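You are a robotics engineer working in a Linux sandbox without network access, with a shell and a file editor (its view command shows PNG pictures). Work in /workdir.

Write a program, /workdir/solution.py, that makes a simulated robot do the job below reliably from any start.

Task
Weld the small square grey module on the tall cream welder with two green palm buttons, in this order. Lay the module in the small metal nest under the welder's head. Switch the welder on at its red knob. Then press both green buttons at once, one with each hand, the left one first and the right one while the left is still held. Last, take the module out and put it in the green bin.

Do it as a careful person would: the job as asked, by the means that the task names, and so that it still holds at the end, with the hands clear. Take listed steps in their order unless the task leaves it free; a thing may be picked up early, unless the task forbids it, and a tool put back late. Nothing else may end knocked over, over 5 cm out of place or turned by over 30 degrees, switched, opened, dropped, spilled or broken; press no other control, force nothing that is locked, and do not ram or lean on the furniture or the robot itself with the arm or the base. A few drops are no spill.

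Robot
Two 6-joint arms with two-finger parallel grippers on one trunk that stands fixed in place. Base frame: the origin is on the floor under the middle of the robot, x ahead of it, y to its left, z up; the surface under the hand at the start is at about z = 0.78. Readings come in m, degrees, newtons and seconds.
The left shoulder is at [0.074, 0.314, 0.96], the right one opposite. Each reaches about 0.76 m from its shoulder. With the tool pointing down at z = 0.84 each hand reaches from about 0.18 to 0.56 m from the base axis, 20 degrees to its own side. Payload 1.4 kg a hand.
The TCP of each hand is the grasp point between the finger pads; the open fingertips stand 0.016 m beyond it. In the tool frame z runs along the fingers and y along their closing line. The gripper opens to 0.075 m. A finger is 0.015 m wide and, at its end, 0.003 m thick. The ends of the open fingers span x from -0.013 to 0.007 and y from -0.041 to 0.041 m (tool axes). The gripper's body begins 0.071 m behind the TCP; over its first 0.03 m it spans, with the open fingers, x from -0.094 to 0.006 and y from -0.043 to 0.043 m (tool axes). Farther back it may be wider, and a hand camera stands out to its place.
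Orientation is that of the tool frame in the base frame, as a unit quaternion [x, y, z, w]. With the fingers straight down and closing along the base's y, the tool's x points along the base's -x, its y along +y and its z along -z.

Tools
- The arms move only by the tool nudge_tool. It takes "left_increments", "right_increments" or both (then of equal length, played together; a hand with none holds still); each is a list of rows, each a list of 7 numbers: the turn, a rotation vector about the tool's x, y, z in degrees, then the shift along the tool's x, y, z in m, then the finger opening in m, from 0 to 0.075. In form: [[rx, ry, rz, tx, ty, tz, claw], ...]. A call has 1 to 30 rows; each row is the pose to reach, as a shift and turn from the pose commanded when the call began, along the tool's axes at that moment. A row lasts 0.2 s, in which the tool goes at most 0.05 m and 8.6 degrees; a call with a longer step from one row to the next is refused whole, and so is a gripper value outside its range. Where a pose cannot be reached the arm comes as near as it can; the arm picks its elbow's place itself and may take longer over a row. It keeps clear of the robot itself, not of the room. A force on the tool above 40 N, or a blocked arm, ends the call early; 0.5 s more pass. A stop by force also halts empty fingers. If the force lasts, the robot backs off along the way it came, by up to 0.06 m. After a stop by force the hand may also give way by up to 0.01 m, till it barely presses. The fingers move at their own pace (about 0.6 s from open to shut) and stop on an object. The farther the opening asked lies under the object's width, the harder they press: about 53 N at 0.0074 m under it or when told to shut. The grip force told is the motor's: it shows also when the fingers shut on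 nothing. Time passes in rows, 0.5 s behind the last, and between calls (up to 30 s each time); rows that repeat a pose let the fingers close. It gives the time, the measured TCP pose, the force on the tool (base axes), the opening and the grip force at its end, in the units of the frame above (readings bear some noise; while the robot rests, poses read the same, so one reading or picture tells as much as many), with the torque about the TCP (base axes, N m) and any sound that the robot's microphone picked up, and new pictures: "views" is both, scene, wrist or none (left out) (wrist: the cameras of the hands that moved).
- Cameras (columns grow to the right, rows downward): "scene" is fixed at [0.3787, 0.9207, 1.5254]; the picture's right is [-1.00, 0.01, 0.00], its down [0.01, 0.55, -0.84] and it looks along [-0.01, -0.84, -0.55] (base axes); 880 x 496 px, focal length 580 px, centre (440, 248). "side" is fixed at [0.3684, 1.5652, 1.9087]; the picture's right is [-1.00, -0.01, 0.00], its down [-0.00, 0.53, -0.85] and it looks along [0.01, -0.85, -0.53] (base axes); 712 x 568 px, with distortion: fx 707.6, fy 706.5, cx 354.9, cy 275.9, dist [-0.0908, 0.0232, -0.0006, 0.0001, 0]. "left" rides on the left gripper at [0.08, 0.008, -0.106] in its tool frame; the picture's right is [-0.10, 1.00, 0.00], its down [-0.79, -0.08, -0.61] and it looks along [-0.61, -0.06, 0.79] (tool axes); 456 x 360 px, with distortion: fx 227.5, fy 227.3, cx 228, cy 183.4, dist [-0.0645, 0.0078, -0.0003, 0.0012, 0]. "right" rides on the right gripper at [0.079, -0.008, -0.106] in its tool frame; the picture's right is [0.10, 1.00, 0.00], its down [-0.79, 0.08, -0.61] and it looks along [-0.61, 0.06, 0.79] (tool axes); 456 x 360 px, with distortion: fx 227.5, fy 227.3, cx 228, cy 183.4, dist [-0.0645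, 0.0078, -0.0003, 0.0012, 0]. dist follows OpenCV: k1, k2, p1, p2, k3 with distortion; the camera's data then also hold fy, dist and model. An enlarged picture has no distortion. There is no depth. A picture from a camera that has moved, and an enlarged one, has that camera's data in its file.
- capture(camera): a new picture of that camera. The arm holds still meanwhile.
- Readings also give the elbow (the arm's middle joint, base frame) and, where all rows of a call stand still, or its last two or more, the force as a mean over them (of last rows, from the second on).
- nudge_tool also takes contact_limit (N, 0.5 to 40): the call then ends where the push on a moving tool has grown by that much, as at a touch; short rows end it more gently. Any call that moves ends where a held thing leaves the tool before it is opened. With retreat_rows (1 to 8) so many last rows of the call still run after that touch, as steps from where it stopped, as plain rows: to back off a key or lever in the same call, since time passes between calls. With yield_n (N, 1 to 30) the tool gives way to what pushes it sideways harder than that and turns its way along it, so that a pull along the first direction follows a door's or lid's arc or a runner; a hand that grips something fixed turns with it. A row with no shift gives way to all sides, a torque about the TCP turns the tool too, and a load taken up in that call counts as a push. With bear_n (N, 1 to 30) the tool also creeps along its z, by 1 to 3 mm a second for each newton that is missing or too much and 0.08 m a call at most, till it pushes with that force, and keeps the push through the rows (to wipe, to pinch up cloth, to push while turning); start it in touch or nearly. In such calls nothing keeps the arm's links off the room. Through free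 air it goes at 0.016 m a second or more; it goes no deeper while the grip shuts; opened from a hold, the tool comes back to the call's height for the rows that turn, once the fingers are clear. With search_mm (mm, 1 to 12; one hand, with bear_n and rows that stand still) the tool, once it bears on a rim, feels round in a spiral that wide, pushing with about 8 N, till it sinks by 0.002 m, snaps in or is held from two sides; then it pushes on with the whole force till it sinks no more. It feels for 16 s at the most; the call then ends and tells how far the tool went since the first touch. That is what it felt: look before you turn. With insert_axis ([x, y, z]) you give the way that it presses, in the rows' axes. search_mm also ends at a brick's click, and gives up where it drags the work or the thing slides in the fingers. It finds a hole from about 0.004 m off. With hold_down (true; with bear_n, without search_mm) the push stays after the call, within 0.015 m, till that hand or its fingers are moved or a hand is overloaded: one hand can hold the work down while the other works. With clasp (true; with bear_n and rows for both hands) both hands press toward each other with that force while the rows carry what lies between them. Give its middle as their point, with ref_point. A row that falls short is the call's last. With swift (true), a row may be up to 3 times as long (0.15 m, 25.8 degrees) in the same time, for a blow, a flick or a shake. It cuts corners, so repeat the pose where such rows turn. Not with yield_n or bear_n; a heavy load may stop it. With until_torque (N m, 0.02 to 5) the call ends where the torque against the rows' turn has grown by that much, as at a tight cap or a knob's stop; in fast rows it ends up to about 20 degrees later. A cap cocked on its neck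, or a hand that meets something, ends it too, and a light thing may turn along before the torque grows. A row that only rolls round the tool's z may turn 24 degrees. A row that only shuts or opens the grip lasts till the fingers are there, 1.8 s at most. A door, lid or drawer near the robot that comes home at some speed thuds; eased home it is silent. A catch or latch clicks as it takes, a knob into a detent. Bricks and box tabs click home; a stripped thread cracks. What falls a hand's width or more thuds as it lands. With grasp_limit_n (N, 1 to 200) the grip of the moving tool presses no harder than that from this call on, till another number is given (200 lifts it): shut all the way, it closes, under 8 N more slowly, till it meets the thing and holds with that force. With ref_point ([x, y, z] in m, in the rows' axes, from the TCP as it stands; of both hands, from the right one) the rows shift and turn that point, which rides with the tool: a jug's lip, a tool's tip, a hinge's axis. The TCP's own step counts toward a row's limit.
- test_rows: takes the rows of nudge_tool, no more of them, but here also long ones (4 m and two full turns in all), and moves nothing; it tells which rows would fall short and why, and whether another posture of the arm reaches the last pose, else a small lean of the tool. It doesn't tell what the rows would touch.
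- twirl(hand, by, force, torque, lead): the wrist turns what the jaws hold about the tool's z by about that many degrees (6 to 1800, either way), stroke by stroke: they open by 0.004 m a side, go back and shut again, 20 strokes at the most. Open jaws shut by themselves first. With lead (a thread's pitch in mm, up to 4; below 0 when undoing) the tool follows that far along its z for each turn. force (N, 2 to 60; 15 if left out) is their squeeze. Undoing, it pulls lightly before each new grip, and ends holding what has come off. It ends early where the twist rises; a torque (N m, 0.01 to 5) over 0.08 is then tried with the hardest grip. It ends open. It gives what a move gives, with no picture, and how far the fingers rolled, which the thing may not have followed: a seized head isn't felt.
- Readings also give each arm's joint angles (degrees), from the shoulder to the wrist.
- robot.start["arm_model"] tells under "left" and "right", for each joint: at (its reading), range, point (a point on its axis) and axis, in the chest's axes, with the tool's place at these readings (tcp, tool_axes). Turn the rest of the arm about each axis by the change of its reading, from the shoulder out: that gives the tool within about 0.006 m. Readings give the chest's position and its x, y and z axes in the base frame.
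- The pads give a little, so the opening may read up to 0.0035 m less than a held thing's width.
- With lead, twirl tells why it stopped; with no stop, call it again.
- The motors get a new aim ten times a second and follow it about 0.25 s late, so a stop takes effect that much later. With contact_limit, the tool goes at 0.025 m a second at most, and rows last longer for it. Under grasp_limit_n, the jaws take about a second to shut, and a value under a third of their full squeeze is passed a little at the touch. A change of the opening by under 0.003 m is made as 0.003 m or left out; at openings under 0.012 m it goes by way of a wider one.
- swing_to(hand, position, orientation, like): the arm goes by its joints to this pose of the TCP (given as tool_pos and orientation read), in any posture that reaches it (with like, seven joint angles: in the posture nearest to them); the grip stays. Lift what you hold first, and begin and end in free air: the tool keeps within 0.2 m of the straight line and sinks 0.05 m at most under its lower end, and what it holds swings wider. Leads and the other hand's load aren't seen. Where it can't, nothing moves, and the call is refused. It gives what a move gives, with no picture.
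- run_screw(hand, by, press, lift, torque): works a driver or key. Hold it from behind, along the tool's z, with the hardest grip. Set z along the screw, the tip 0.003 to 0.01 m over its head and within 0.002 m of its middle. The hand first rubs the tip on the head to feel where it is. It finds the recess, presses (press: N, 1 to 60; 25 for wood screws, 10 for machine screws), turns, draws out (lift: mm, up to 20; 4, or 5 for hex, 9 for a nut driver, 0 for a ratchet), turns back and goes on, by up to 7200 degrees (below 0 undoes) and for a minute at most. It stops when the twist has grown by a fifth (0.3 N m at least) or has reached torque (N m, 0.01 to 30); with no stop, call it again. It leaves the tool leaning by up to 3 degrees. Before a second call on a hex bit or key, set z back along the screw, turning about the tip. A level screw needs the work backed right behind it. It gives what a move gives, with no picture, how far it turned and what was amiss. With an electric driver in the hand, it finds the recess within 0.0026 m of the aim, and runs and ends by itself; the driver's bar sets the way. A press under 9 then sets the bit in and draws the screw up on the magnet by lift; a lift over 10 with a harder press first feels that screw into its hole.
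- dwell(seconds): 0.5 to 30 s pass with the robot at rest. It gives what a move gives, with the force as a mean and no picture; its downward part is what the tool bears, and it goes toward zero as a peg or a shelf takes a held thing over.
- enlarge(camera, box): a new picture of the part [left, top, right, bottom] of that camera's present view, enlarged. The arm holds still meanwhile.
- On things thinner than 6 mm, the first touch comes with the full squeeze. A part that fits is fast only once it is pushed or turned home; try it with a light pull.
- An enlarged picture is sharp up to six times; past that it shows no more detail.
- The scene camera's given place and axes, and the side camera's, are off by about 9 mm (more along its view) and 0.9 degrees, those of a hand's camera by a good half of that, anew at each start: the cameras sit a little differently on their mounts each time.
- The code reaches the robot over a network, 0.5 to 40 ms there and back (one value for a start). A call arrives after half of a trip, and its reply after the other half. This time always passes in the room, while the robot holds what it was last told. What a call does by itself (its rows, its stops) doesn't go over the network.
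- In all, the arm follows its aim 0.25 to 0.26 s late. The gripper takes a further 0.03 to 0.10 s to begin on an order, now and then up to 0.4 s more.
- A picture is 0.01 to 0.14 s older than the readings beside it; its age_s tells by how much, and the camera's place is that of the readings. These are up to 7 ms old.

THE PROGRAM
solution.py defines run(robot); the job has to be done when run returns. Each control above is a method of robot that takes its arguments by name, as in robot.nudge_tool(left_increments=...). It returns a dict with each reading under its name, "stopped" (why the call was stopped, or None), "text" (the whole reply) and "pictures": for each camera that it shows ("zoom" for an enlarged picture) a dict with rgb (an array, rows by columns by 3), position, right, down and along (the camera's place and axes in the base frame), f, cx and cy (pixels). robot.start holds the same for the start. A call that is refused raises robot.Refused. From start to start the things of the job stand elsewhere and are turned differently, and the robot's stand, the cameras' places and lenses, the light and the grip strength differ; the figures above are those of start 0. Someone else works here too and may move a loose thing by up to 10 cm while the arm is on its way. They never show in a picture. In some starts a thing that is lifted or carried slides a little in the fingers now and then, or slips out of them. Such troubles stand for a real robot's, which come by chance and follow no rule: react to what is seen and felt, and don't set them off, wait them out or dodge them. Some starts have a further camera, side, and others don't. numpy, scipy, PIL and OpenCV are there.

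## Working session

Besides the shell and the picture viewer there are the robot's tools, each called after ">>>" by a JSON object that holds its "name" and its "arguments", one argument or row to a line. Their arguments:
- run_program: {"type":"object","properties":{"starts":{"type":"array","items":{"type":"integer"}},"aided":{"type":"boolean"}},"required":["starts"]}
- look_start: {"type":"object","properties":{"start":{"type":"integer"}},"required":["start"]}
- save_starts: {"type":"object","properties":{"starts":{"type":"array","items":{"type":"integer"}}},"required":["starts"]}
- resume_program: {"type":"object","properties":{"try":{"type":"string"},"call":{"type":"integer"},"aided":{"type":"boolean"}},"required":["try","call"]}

Start 0 reads:
t: 0.0
left_tool_pos: [0.2945, 0.5699, 0.8883]
left_orientation: [-0.001, 1.0, 0.01, 0.002]
left_wrist_force: [0.0, 0.5, 0.3]
left_torque: [0.0, 0.02, 0.0]
left_grip_width: 0.075
left_grasp_force: 0.1
left_joint angles: [-43.9, 27.2, 0.0, 91.7, 60.2, 90.6, -43.8]
left_elbow: [0.1609, 0.397, 1.1949]
right_tool_pos: [0.3982, -0.3029, 0.8845]
right_orientation: [0.001, 1.0, -0.004, 0.003]
right_wrist_force: [-0.7, -0.1, 0.1]
right_torque: [-0.03, 0.0, -0.01]
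right_grip_width: 0.075
right_grasp_force: 0.1
right_joint angles: [-0.3, 26.8, 0.0, 93.3, 59.7, 90.4, -0.2]
right_elbow: [0.1989, -0.3009, 1.196]
chest position: [-0.0001, -0.0002, 0.9599]
chest axes: [[1.0, 0.0, 0.0], [0.0, 1.0, 0.0], [0.0, 0.0, 1.0]]
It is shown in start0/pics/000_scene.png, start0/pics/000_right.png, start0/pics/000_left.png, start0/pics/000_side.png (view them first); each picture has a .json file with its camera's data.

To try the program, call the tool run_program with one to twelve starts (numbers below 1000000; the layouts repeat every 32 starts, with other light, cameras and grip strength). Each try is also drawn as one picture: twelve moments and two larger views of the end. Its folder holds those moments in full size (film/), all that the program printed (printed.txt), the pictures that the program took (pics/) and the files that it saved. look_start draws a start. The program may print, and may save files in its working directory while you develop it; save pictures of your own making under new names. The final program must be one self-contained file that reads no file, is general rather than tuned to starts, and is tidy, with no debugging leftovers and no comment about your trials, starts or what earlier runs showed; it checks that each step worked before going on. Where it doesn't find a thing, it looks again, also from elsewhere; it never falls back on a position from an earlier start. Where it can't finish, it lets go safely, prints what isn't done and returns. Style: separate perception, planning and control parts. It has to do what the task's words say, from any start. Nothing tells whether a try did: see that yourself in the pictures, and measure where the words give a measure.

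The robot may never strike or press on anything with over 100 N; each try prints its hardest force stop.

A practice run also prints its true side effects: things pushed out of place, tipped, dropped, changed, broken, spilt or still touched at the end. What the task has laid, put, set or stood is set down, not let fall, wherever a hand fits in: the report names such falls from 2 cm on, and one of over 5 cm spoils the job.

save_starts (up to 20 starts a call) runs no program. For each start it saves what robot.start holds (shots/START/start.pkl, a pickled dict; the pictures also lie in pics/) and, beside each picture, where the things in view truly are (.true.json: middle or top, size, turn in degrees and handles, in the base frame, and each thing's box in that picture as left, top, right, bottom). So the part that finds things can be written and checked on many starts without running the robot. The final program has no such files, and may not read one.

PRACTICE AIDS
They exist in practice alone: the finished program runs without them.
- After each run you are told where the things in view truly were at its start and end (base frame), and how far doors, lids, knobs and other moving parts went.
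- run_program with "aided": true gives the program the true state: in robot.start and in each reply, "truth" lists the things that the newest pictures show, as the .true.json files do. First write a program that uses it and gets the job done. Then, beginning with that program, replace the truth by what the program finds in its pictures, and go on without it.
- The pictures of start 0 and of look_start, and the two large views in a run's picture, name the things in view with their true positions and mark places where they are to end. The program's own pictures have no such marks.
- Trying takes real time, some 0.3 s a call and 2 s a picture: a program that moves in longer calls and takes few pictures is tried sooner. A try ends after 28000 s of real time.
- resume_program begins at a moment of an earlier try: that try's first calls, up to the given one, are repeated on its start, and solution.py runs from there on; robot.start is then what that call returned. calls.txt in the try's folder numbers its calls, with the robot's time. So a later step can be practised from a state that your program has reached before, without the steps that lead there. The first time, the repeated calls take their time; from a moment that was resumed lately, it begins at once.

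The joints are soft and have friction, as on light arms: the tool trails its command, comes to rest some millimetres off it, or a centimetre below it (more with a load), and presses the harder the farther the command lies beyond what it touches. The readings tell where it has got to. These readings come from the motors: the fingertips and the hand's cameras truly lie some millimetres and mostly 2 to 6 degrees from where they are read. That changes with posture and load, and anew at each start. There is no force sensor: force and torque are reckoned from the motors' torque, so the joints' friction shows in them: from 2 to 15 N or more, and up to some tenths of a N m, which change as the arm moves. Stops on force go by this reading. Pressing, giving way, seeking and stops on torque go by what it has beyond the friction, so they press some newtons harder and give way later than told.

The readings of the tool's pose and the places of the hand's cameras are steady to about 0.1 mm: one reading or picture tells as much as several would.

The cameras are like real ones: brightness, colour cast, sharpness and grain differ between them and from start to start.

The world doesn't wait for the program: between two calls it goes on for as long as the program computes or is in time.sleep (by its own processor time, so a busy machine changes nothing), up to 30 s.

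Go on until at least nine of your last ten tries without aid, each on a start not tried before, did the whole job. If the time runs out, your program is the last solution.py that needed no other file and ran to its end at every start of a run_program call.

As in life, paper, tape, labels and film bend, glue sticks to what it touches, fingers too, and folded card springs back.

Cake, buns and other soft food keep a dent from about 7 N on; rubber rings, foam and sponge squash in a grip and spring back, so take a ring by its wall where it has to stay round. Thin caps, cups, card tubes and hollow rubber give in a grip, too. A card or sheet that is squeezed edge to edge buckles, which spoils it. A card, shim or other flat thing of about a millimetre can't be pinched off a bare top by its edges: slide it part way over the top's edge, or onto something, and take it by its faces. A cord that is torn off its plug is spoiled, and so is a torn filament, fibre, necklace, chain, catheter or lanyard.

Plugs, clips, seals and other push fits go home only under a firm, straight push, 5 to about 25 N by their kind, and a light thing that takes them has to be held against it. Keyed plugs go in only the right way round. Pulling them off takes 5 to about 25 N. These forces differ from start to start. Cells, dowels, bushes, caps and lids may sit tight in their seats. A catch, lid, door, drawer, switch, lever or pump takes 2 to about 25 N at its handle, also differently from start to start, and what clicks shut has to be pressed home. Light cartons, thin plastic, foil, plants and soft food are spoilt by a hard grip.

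```bash
cd /workdir; ls -laR . | head -50; for f in start0/pics/*.json; do echo $f; cat $f; echo; done; nproc; free -g; python3 -c "import cv2, scipy, numpy; print(cv2.__version__, scipy.__version__, numpy.__version__)"; pip list 2>/dev/null
```

```text
.:
total 16
drwxr-xr-x  4 agent agent 4096 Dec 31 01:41 .
drwxr-xr-x 22 root  root  4096 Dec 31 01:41 ..
drwxr-xr-x  2 agent agent 4096 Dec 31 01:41 pics
drwxr-xr-x  3 agent agent 4096 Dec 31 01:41 start0

./pics:
total 8
drwxr-xr-x 2 agent agent 4096 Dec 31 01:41 .
drwxr-xr-x 4 agent agent 4096 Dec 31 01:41 ..

./start0:
total 12
drwxr-xr-x 3 agent agent 4096 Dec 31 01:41 .
drwxr-xr-x 4 agent agent 4096 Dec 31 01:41 ..
drwxr-xr-x 2 agent agent 4096 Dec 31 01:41 pics

./start0/pics:
total 1676
drwxr-xr-x 2 agent agent   4096 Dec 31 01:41 .
drwxr-xr-x 3 agent agent   4096 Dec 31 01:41 ..
-rw-r--r-- 1 agent agent    278 Jan  1  1970 000_left.json
-rw-r--r-- 1 agent agent 239150 Jan  1  1970 000_left.png
-rw-r--r-- 1 agent agent    279 Jan  1  1970 000_right.json
-rw-r--r-- 1 agent agent 198464 Jan  1  1970 000_right.png
-rw-r--r-- 1 agent agent    196 Jan  1  1970 000_scene.json
-rw-r--r-- 1 agent agent 716778 Jan  1  1970 000_scene.png
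-rw-r--r-- 1 agent agent    273 Jan  1  1970 000_side.json
-rw-r--r-- 1 agent agent 529052 Jan  1  1970 000_side.png
start0/pics/000_left.json
{"position": [0.2138, 0.5755, 0.9951], "right": [0.0957, 0.9952, 0.0197], "down": [0.7849, -0.0877, 0.6133], "along": [0.6122, -0.0432, -0.7895], "f": 227.5, "cx": 228.0, "cy": 183.4, "fy": 227.3, "dist": [-0.0645, 0.0078, -0.0003, 0.0012, 0], "model": "radial", "age_s": 0.029}
start0/pics/000_right.json
{"position": [0.3181, -0.3102, 0.9896], "right": [-0.0963, 0.9953, -0.0063], "down": [0.7845, 0.0798, 0.6151], "along": [0.6127, 0.0542, -0.7884], "f": 227.5, "cx": 228.0, "cy": 183.4, "fy": 227.3, "dist": [-0.0645, 0.0078, -0.0003, 0.0012, 0], "model": "radial", "age_s": 0.023}
start0/pics/000_scene.json
{"position": [0.3787, 0.9207, 1.5254], "right": [-0.9999, 0.01, 0.0], "down": [0.0055, 0.5478, -0.8366], "along": [-0.0084, -0.8365, -0.5479], "f": 580.1, "cx": 440.0, "cy": 248.0, "age_s": 0.024}
start0/pics/000_side.json
{"position": [0.3684, 1.5652, 1.9087], "right": [-1.0, -0.0078, 0.0], "down": [-0.0041, 0.5331, -0.846], "along": [0.0066, -0.846, -0.5331], "f": 707.6, "cx": 354.9, "cy": 275.9, "fy": 706.5, "dist": [-0.0908, 0.0232, -0.0006, 0.0001, 0], "model": "radial", "age_s": 0.022}
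2
               total        used        free      shared  buff/cache   available
Mem:               3           0           3           0           0           3
Swap:              0           0           0
4.12.0 1.16.1 2.3.5
```

View /workdir/start0/pics/000_scene.png

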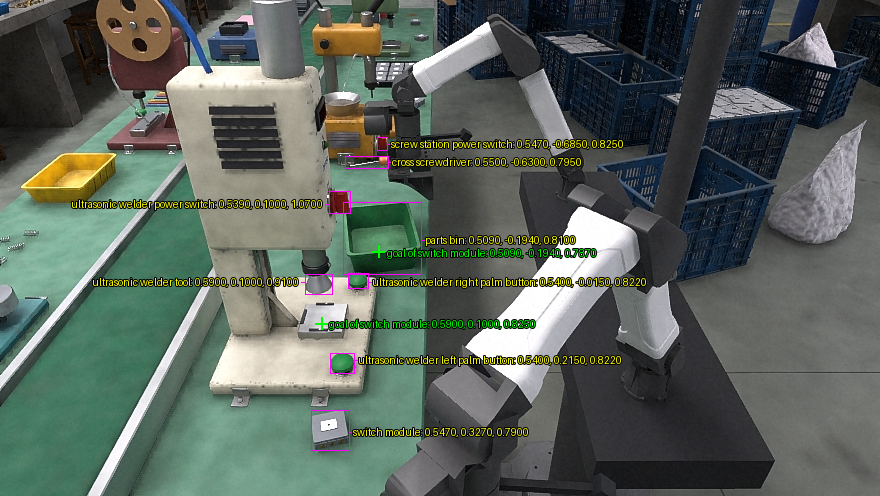

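View /workdir/start0/pics/000_right.png

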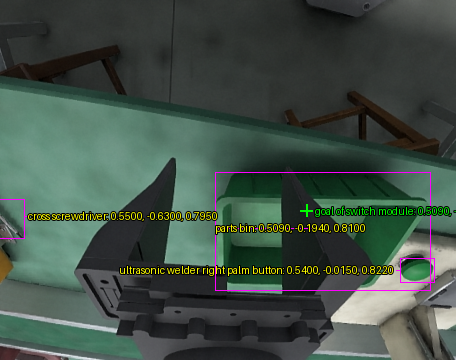

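View /workdir/start0/pics/000_left.png

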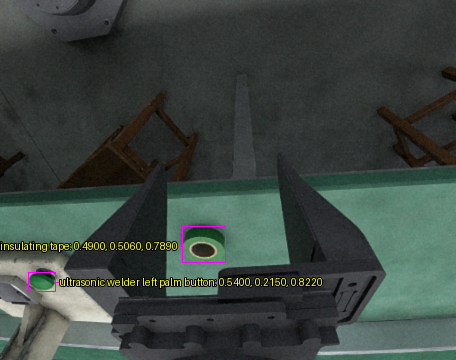

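View /workdir/start0/pics/000_side.png

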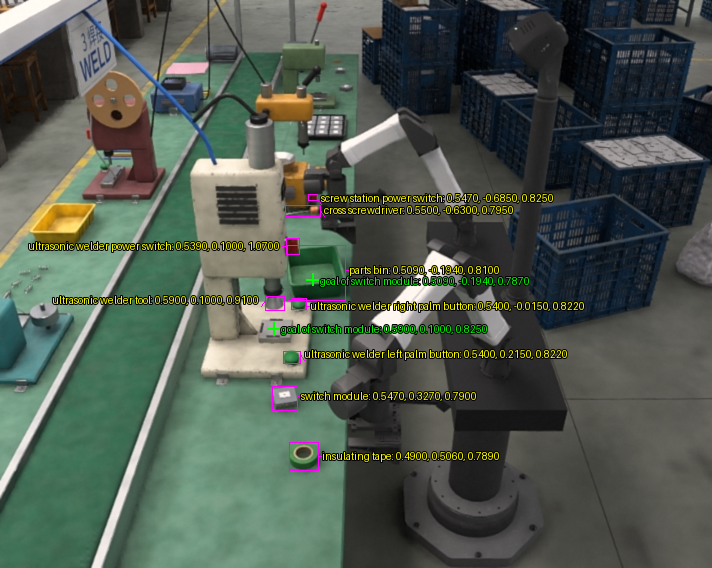

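>>> {"name": "save_starts", "arguments": {
  "starts": [0,1,2,3,4,5,6,7,8,9,10,11,12,13,14,15,16,17,18,19]
}}

```text
shots/0: start.pkl, pics/000_scene.true.json, pics/000_right.true.json, pics/000_left.true.json, pics/000_side.true.json
shots/1: start.pkl, pics/000_scene.true.json, pics/000_right.true.json, pics/000_left.true.json, pics/000_side.true.json
shots/2: start.pkl, pics/000_scene.true.json, pics/000_right.true.json, pics/000_left.true.json, pics/000_side.true.json
shots/3: start.pkl, pics/000_scene.true.json, pics/000_right.true.json, pics/000_left.true.json, pics/000_side.true.json
shots/4: start.pkl, pics/000_scene.true.json, pics/000_right.true.json, pics/000_left.true.json, pics/000_side.true.json
shots/5: start.pkl, pics/000_scene.true.json, pics/000_right.true.json, pics/000_left.true.json, pics/000_side.true.json
shots/6: start.pkl, pics/000_scene.true.json, pics/000_right.true.json, pics/000_left.true.json, pics/000_side.true.json
shots/7: start.pkl, pics/000_scene.true.json, pics/000_right.true.json, pics/000_left.true.json, pics/000_side.true.json
shots/8: start.pkl, pics/000_scene.true.json, pics/000_right.true.json, pics/000_left.true.json, pics/000_side.true.json
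shots/9: start.pkl, pics/000_scene.true.json, pics/000_right.true.json, pics/000_left.true.json, pics/000_side.true.json
shots/10: start.pkl, pics/000_scene.true.json, pics/000_right.true.json, pics/000_left.true.json, pics/000_side.true.json
shots/11: start.pkl, pics/000_scene.true.json, pics/000_right.true.json, pics/000_left.true.json, pics/000_side.true.json
shots/12: start.pkl, pics/000_scene.true.json, pics/000_right.true.json, pics/000_left.true.json, pics/000_side.true.json
shots/13: start.pkl, pics/000_scene.true.json, pics/000_right.true.json, pics/000_left.true.json, pics/000_side.true.json
shots/14: start.pkl, pics/000_scene.true.json, pics/000_right.true.json, pics/000_left.true.json, pics/000_side.true.json
shots/15: start.pkl, pics/000_scene.true.json, pics/000_right.true.json, pics/000_left.true.json, pics/000_side.true.json
shots/16: start.pkl, pics/000_scene.true.json, pics/000_right.true.json, pics/000_left.true.json, pics/000_side.true.json
shots/17: start.pkl, pics/000_scene.true.json, pics/000_right.true.json, pics/000_left.true.json, pics/000_side.true.json
shots/18: start.pkl, pics/000_scene.true.json, pics/000_right.true.json, pics/000_left.true.json, pics/000_side.true.json
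shots/19: start.pkl, pics/000_scene.true.json, pics/000_right.true.json, pics/000_left.true.json, pics/000_side.true.json
```

```bash
cd /workdir; ls -R shots | head -40; cat shots/0/pics/*.true.json
```

```text
shots:
0
1
10
11
12
13
14
15
16
17
18
19
2
3
4
5
6
7
8
9

shots/0:
pics
start.pkl

shots/0/pics:
000_left.json
000_left.png
000_left.true.json
000_right.json
000_right.png
000_right.true.json
000_scene.json
000_scene.png
000_scene.true.json
000_side.json
000_side.png
000_side.true.json

{"time_s": 0.0, "things": [{"name": "switch module", "centre": [0.547, 0.327, 0.79], "size": [0.052, 0.052, 0.02], "yaw": -165.0, "tilt": 0, "foot_top_z": [0.78, 0.8]}, {"name": "ultrasonic welder nest", "top": [0.59, 0.1, 0.825], "size": [0.058, 0.058], "yaw": -90.0}, {"name": "ultrasonic welder power switch", "centre": [0.539, 0.1, 1.07], "handles": [[0.532, 0.1, 1.07]], "moves": "turns", "axis": [1.0, 0.0, 0.0], "pivot": [0.552, 0.1, 1.07], "now": -0.0, "shut_open": [0.0, 90.0]}, {"name": "ultrasonic welder left palm button", "centre": [0.54, 0.215, 0.822], "handles": [[0.54, 0.215, 0.834]], "moves": "slides", "axis": [0.0, 0.0, -1.0], "now": -0.0, "shut_open": [0.0, 0.004], "box": [28, 272, 55, 291]}, {"name": "ultrasonic welder right palm button", "centre": [0.54, -0.015, 0.822], "handles": [[0.54, -0.015, 0.834]], "moves": "slides", "axis": [0.0, 0.0, -1.0], "now": -0.0, "shut_open": [0.0, 0.004]}, {"name": "parts bin", "centre": [0.509, -0.194, 0.81], "size": [0.2, 0.15, 0.06], "yaw": 100.0, "tilt": 0, "foot_top_z": [0.78, 0.84]}, {"name": "insulating tape", "centre": [0.49, 0.506, 0.789], "size": [0.062, 0.062, 0.019], "yaw": 0.0, "tilt": 0, "foot_top_z": [0.78, 0.799], "box": [182, 226, 225, 262]}, {"name": "cross screwdriver", "centre": [0.55, -0.63, 0.795], "size": [0.204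, 0.034, 0.031], "yaw": 15.0, "tilt": 0, "foot_top_z": [0.78, 0.811], "handles": [[0.495, -0.645, 0.795]]}, {"name": "screw station power switch", "centre": [0.547, -0.685, 0.825], "handles": [[0.54, -0.685, 0.825]], "moves": "turns", "axis": [1.0, 0.0, 0.0], "pivot": [0.56, -0.685, 0.825], "now": -0.0, "shut_open": [0.0, 90.0]}, {"name": "ultrasonic welder tool", "centre": [0.59, 0.1, 0.91], "moves": "slides", "axis": [0.0, 0.0, 1.0], "now": -0.0, "shut_open": [0.0, 0.012]}]}{"time_s": 0.0, "things": [{"name": "switch module", "centre": [0.547, 0.327, 0.79], "size": [0.052, 0.052, 0.02], "yaw": -165.0, "tilt": 0, "foot_top_z": [0.78, 0.8]}, {"name": "ultrasonic welder nest", "top": [0.59, 0.1, 0.825], "size": [0.058, 0.058], "yaw": -90.0}, {"name": "ultrasonic welder power switch", "centre": [0.539, 0.1, 1.07], "handles": [[0.532, 0.1, 1.07]], "moves": "turns", "axis": [1.0, 0.0, 0.0], "pivot": [0.552, 0.1, 1.07], "now": -0.0, "shut_open": [0.0, 90.0]}, {"name": "ultrasonic welder left palm button", "centre": [0.54, 0.215, 0.822], "handles": [[0.54, 0.215, 0.834]], "moves": "slides", "axis": [0.0, 0.0, -1.0], "now": -0.0, "shut_open": [0.0, 0.004]}, {"name": "ultrasonic welder right palm button", "centre": [0.54, -0.015, 0.822], "handles": [[0.54, -0.015, 0.834]], "moves": "slides", "axis": [0.0, 0.0, -1.0], "now": -0.0, "shut_open": [0.0, 0.004], "box": [400, 258, 434, 282]}, {"name": "parts bin", "centre": [0.509, -0.194, 0.81], "size": [0.2, 0.15, 0.06], "yaw": 100.0, "tilt": 0, "foot_top_z": [0.78, 0.84], "box": [215, 172, 430, 290]}, {"name": "insulating tape", "centre": [0.49, 0.506, 0.789], "size": [0.062, 0.062, 0.019], "yaw": 0.0, "tilt": 0, "foot_top_z": [0.78, 0.799]}, {"name": "cross screwdriver", "centre": [0.55, -0.63, 0.795], "size": [0.204, 0.034, 0.031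], "yaw": 15.0, "tilt": 0, "foot_top_z": [0.78, 0.811], "handles": [[0.495, -0.645, 0.795]], "box": [-12, 199, 24, 238]}, {"name": "screw station power switch", "centre": [0.547, -0.685, 0.825], "handles": [[0.54, -0.685, 0.825]], "moves": "turns", "axis": [1.0, 0.0, 0.0], "pivot": [0.56, -0.685, 0.825], "now": -0.0, "shut_open": [0.0, 90.0]}, {"name": "ultrasonic welder tool", "centre": [0.59, 0.1, 0.91], "moves": "slides", "axis": [0.0, 0.0, 1.0], "now": -0.0, "shut_open": [0.0, 0.012]}]}{"time_s": 0.0, "things": [{"name": "switch module", "centre": [0.547, 0.327, 0.79], "size": [0.052, 0.052, 0.02], "yaw": -165.0, "tilt": 0, "foot_top_z": [0.78, 0.8], "box": [311, 410, 349, 450]}, {"name": "ultrasonic welder nest", "top": [0.59, 0.1, 0.825], "size": [0.058, 0.058], "yaw": -90.0}, {"name": "ultrasonic welder power switch", "centre": [0.539, 0.1, 1.07], "handles": [[0.532, 0.1, 1.07]], "moves": "turns", "axis": [1.0, 0.0, 0.0], "pivot": [0.552, 0.1, 1.07], "now": -0.0, "shut_open": [0.0, 90.0], "box": [329, 191, 350, 213]}, {"name": "ultrasonic welder left palm button", "centre": [0.54, 0.215, 0.822], "handles": [[0.54, 0.215, 0.834]], "moves": "slides", "axis": [0.0, 0.0, -1.0], "now": -0.0, "shut_open": [0.0, 0.004], "box": [330, 353, 354, 373]}, {"name": "ultrasonic welder right palm button", "centre": [0.54, -0.015, 0.822], "handles": [[0.54, -0.015, 0.834]], "moves": "slides", "axis": [0.0, 0.0, -1.0], "now": -0.0, "shut_open": [0.0, 0.004], "box": [348, 273, 368, 288]}, {"name": "parts bin", "centre": [0.509, -0.194, 0.81], "size": [0.2, 0.15, 0.06], "yaw": 100.0, "tilt": 0, "foot_top_z": [0.78, 0.84], "box": [343, 202, 421, 274]}, {"name": "insulating tape", "centre": [0.49, 0.506, 0.789], "size": [0.062, 0.062, 0.019], "yaw": 0.0, "tilt": 0, "foot_top_z": [0.78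, 0.799]}, {"name": "cross screwdriver", "centre": [0.55, -0.63, 0.795], "size": [0.204, 0.034, 0.031], "yaw": 15.0, "tilt": 0, "foot_top_z": [0.78, 0.811], "handles": [[0.495, -0.645, 0.795]], "box": [345, 156, 388, 168]}, {"name": "screw station power switch", "centre": [0.547, -0.685, 0.825], "handles": [[0.54, -0.685, 0.825]], "moves": "turns", "axis": [1.0, 0.0, 0.0], "pivot": [0.56, -0.685, 0.825], "now": -0.0, "shut_open": [0.0, 90.0], "box": [377, 137, 387, 150]}, {"name": "ultrasonic welder tool", "centre": [0.59, 0.1, 0.91], "moves": "slides", "axis": [0.0, 0.0, 1.0], "now": -0.0, "shut_open": [0.0, 0.012], "box": [305, 274, 332, 294]}]}{"time_s": 0.0, "things": [{"name": "switch module", "centre": [0.547, 0.327, 0.79], "size": [0.052, 0.052, 0.02], "yaw": -165.0, "tilt": 0, "foot_top_z": [0.78, 0.8], "box": [272, 386, 297, 410]}, {"name": "ultrasonic welder nest", "top": [0.59, 0.1, 0.825], "size": [0.058, 0.058], "yaw": -90.0}, {"name": "ultrasonic welder power switch", "centre": [0.539, 0.1, 1.07], "handles": [[0.532, 0.1, 1.07]], "moves": "turns", "axis": [1.0, 0.0, 0.0], "pivot": [0.552, 0.1, 1.07], "now": -0.0, "shut_open": [0.0, 90.0], "box": [286, 238, 299, 254]}, {"name": "ultrasonic welder left palm button", "centre": [0.54, 0.215, 0.822], "handles": [[0.54, 0.215, 0.834]], "moves": "slides", "axis": [0.0, 0.0, -1.0], "now": -0.0, "shut_open": [0.0, 0.004], "box": [283, 351, 300, 363]}, {"name": "ultrasonic welder right palm button", "centre": [0.54, -0.015, 0.822], "handles": [[0.54, -0.015, 0.834]], "moves": "slides", "axis": [0.0, 0.0, -1.0], "now": -0.0, "shut_open": [0.0, 0.004], "box": [291, 298, 306, 309]}, {"name": "parts bin", "centre": [0.509, -0.194, 0.81], "size": [0.2, 0.15, 0.06], "yaw": 100.0, "tilt": 0, "foot_top_z": [0.78, 0.84], "box":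 [287, 245, 345, 300]}, {"name": "insulating tape", "centre": [0.49, 0.506, 0.789], "size": [0.062, 0.062, 0.019], "yaw": 0.0, "tilt": 0, "foot_top_z": [0.78, 0.799], "box": [289, 442, 318, 470]}, {"name": "cross screwdriver", "centre": [0.55, -0.63, 0.795], "size": [0.204, 0.034, 0.031], "yaw": 15.0, "tilt": 0, "foot_top_z": [0.78, 0.811], "handles": [[0.495, -0.645, 0.795]], "box": [285, 205, 320, 216]}, {"name": "screw station power switch", "centre": [0.547, -0.685, 0.825], "handles": [[0.54, -0.685, 0.825]], "moves": "turns", "axis": [1.0, 0.0, 0.0], "pivot": [0.56, -0.685, 0.825], "now": -0.0, "shut_open": [0.0, 90.0], "box": [308, 194, 317, 200]}, {"name": "ultrasonic welder tool", "centre": [0.59, 0.1, 0.91], "moves": "slides", "axis": [0.0, 0.0, 1.0], "now": -0.0, "shut_open": [0.0, 0.012], "box": [265, 296, 284, 310]}]}
```

>>> {"name": "save_starts", "arguments": {
  "starts": [20,21,22,23,24,25,26,27,28,29,30,31,32,33,34,35,36,37,38,39]
}}

```text
shots/20: start.pkl, pics/000_scene.true.json, pics/000_right.true.json, pics/000_left.true.json, pics/000_side.true.json
shots/21: start.pkl, pics/000_scene.true.json, pics/000_right.true.json, pics/000_left.true.json, pics/000_side.true.json
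shots/22: start.pkl, pics/000_scene.true.json, pics/000_right.true.json, pics/000_left.true.json, pics/000_side.true.json
shots/23: start.pkl, pics/000_scene.true.json, pics/000_right.true.json, pics/000_left.true.json, pics/000_side.true.json
shots/24: start.pkl, pics/000_scene.true.json, pics/000_right.true.json, pics/000_left.true.json, pics/000_side.true.json
shots/25: start.pkl, pics/000_scene.true.json, pics/000_right.true.json, pics/000_left.true.json, pics/000_side.true.json
shots/26: start.pkl, pics/000_scene.true.json, pics/000_right.true.json, pics/000_left.true.json, pics/000_side.true.json
shots/27: start.pkl, pics/000_scene.true.json, pics/000_right.true.json, pics/000_left.true.json, pics/000_side.true.json
shots/28: start.pkl, pics/000_scene.true.json, pics/000_right.true.json, pics/000_left.true.json, pics/000_side.true.json
shots/29: start.pkl, pics/000_scene.true.json, pics/000_right.true.json, pics/000_left.true.json, pics/000_side.true.json
shots/30: start.pkl, pics/000_scene.true.json, pics/000_right.true.json, pics/000_left.true.json, pics/000_side.true.json
shots/31: start.pkl, pics/000_scene.true.json, pics/000_right.true.json, pics/000_left.true.json, pics/000_side.true.json
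shots/32: start.pkl, pics/000_scene.true.json, pics/000_right.true.json, pics/000_left.true.json, pics/000_side.true.json
shots/33: start.pkl, pics/000_scene.true.json, pics/000_right.true.json, pics/000_left.true.json, pics/000_side.true.json
shots/34: start.pkl, pics/000_scene.true.json, pics/000_right.true.json, pics/000_left.true.json, pics/000_side.true.json
shots/35: start.pkl, pics/000_scene.true.json, pics/000_right.true.json, pics/000_left.true.json, pics/000_side.true.json
shots/36: start.pkl, pics/000_scene.true.json, pics/000_right.true.json, pics/000_left.true.json, pics/000_side.true.json
shots/37: start.pkl, pics/000_scene.true.json, pics/000_right.true.json, pics/000_left.true.json, pics/000_side.true.json
shots/38: start.pkl, pics/000_scene.true.json, pics/000_right.true.json, pics/000_left.true.json, pics/000_side.true.json
shots/39: start.pkl, pics/000_scene.true.json, pics/000_right.true.json, pics/000_left.true.json, pics/000_side.true.json
```

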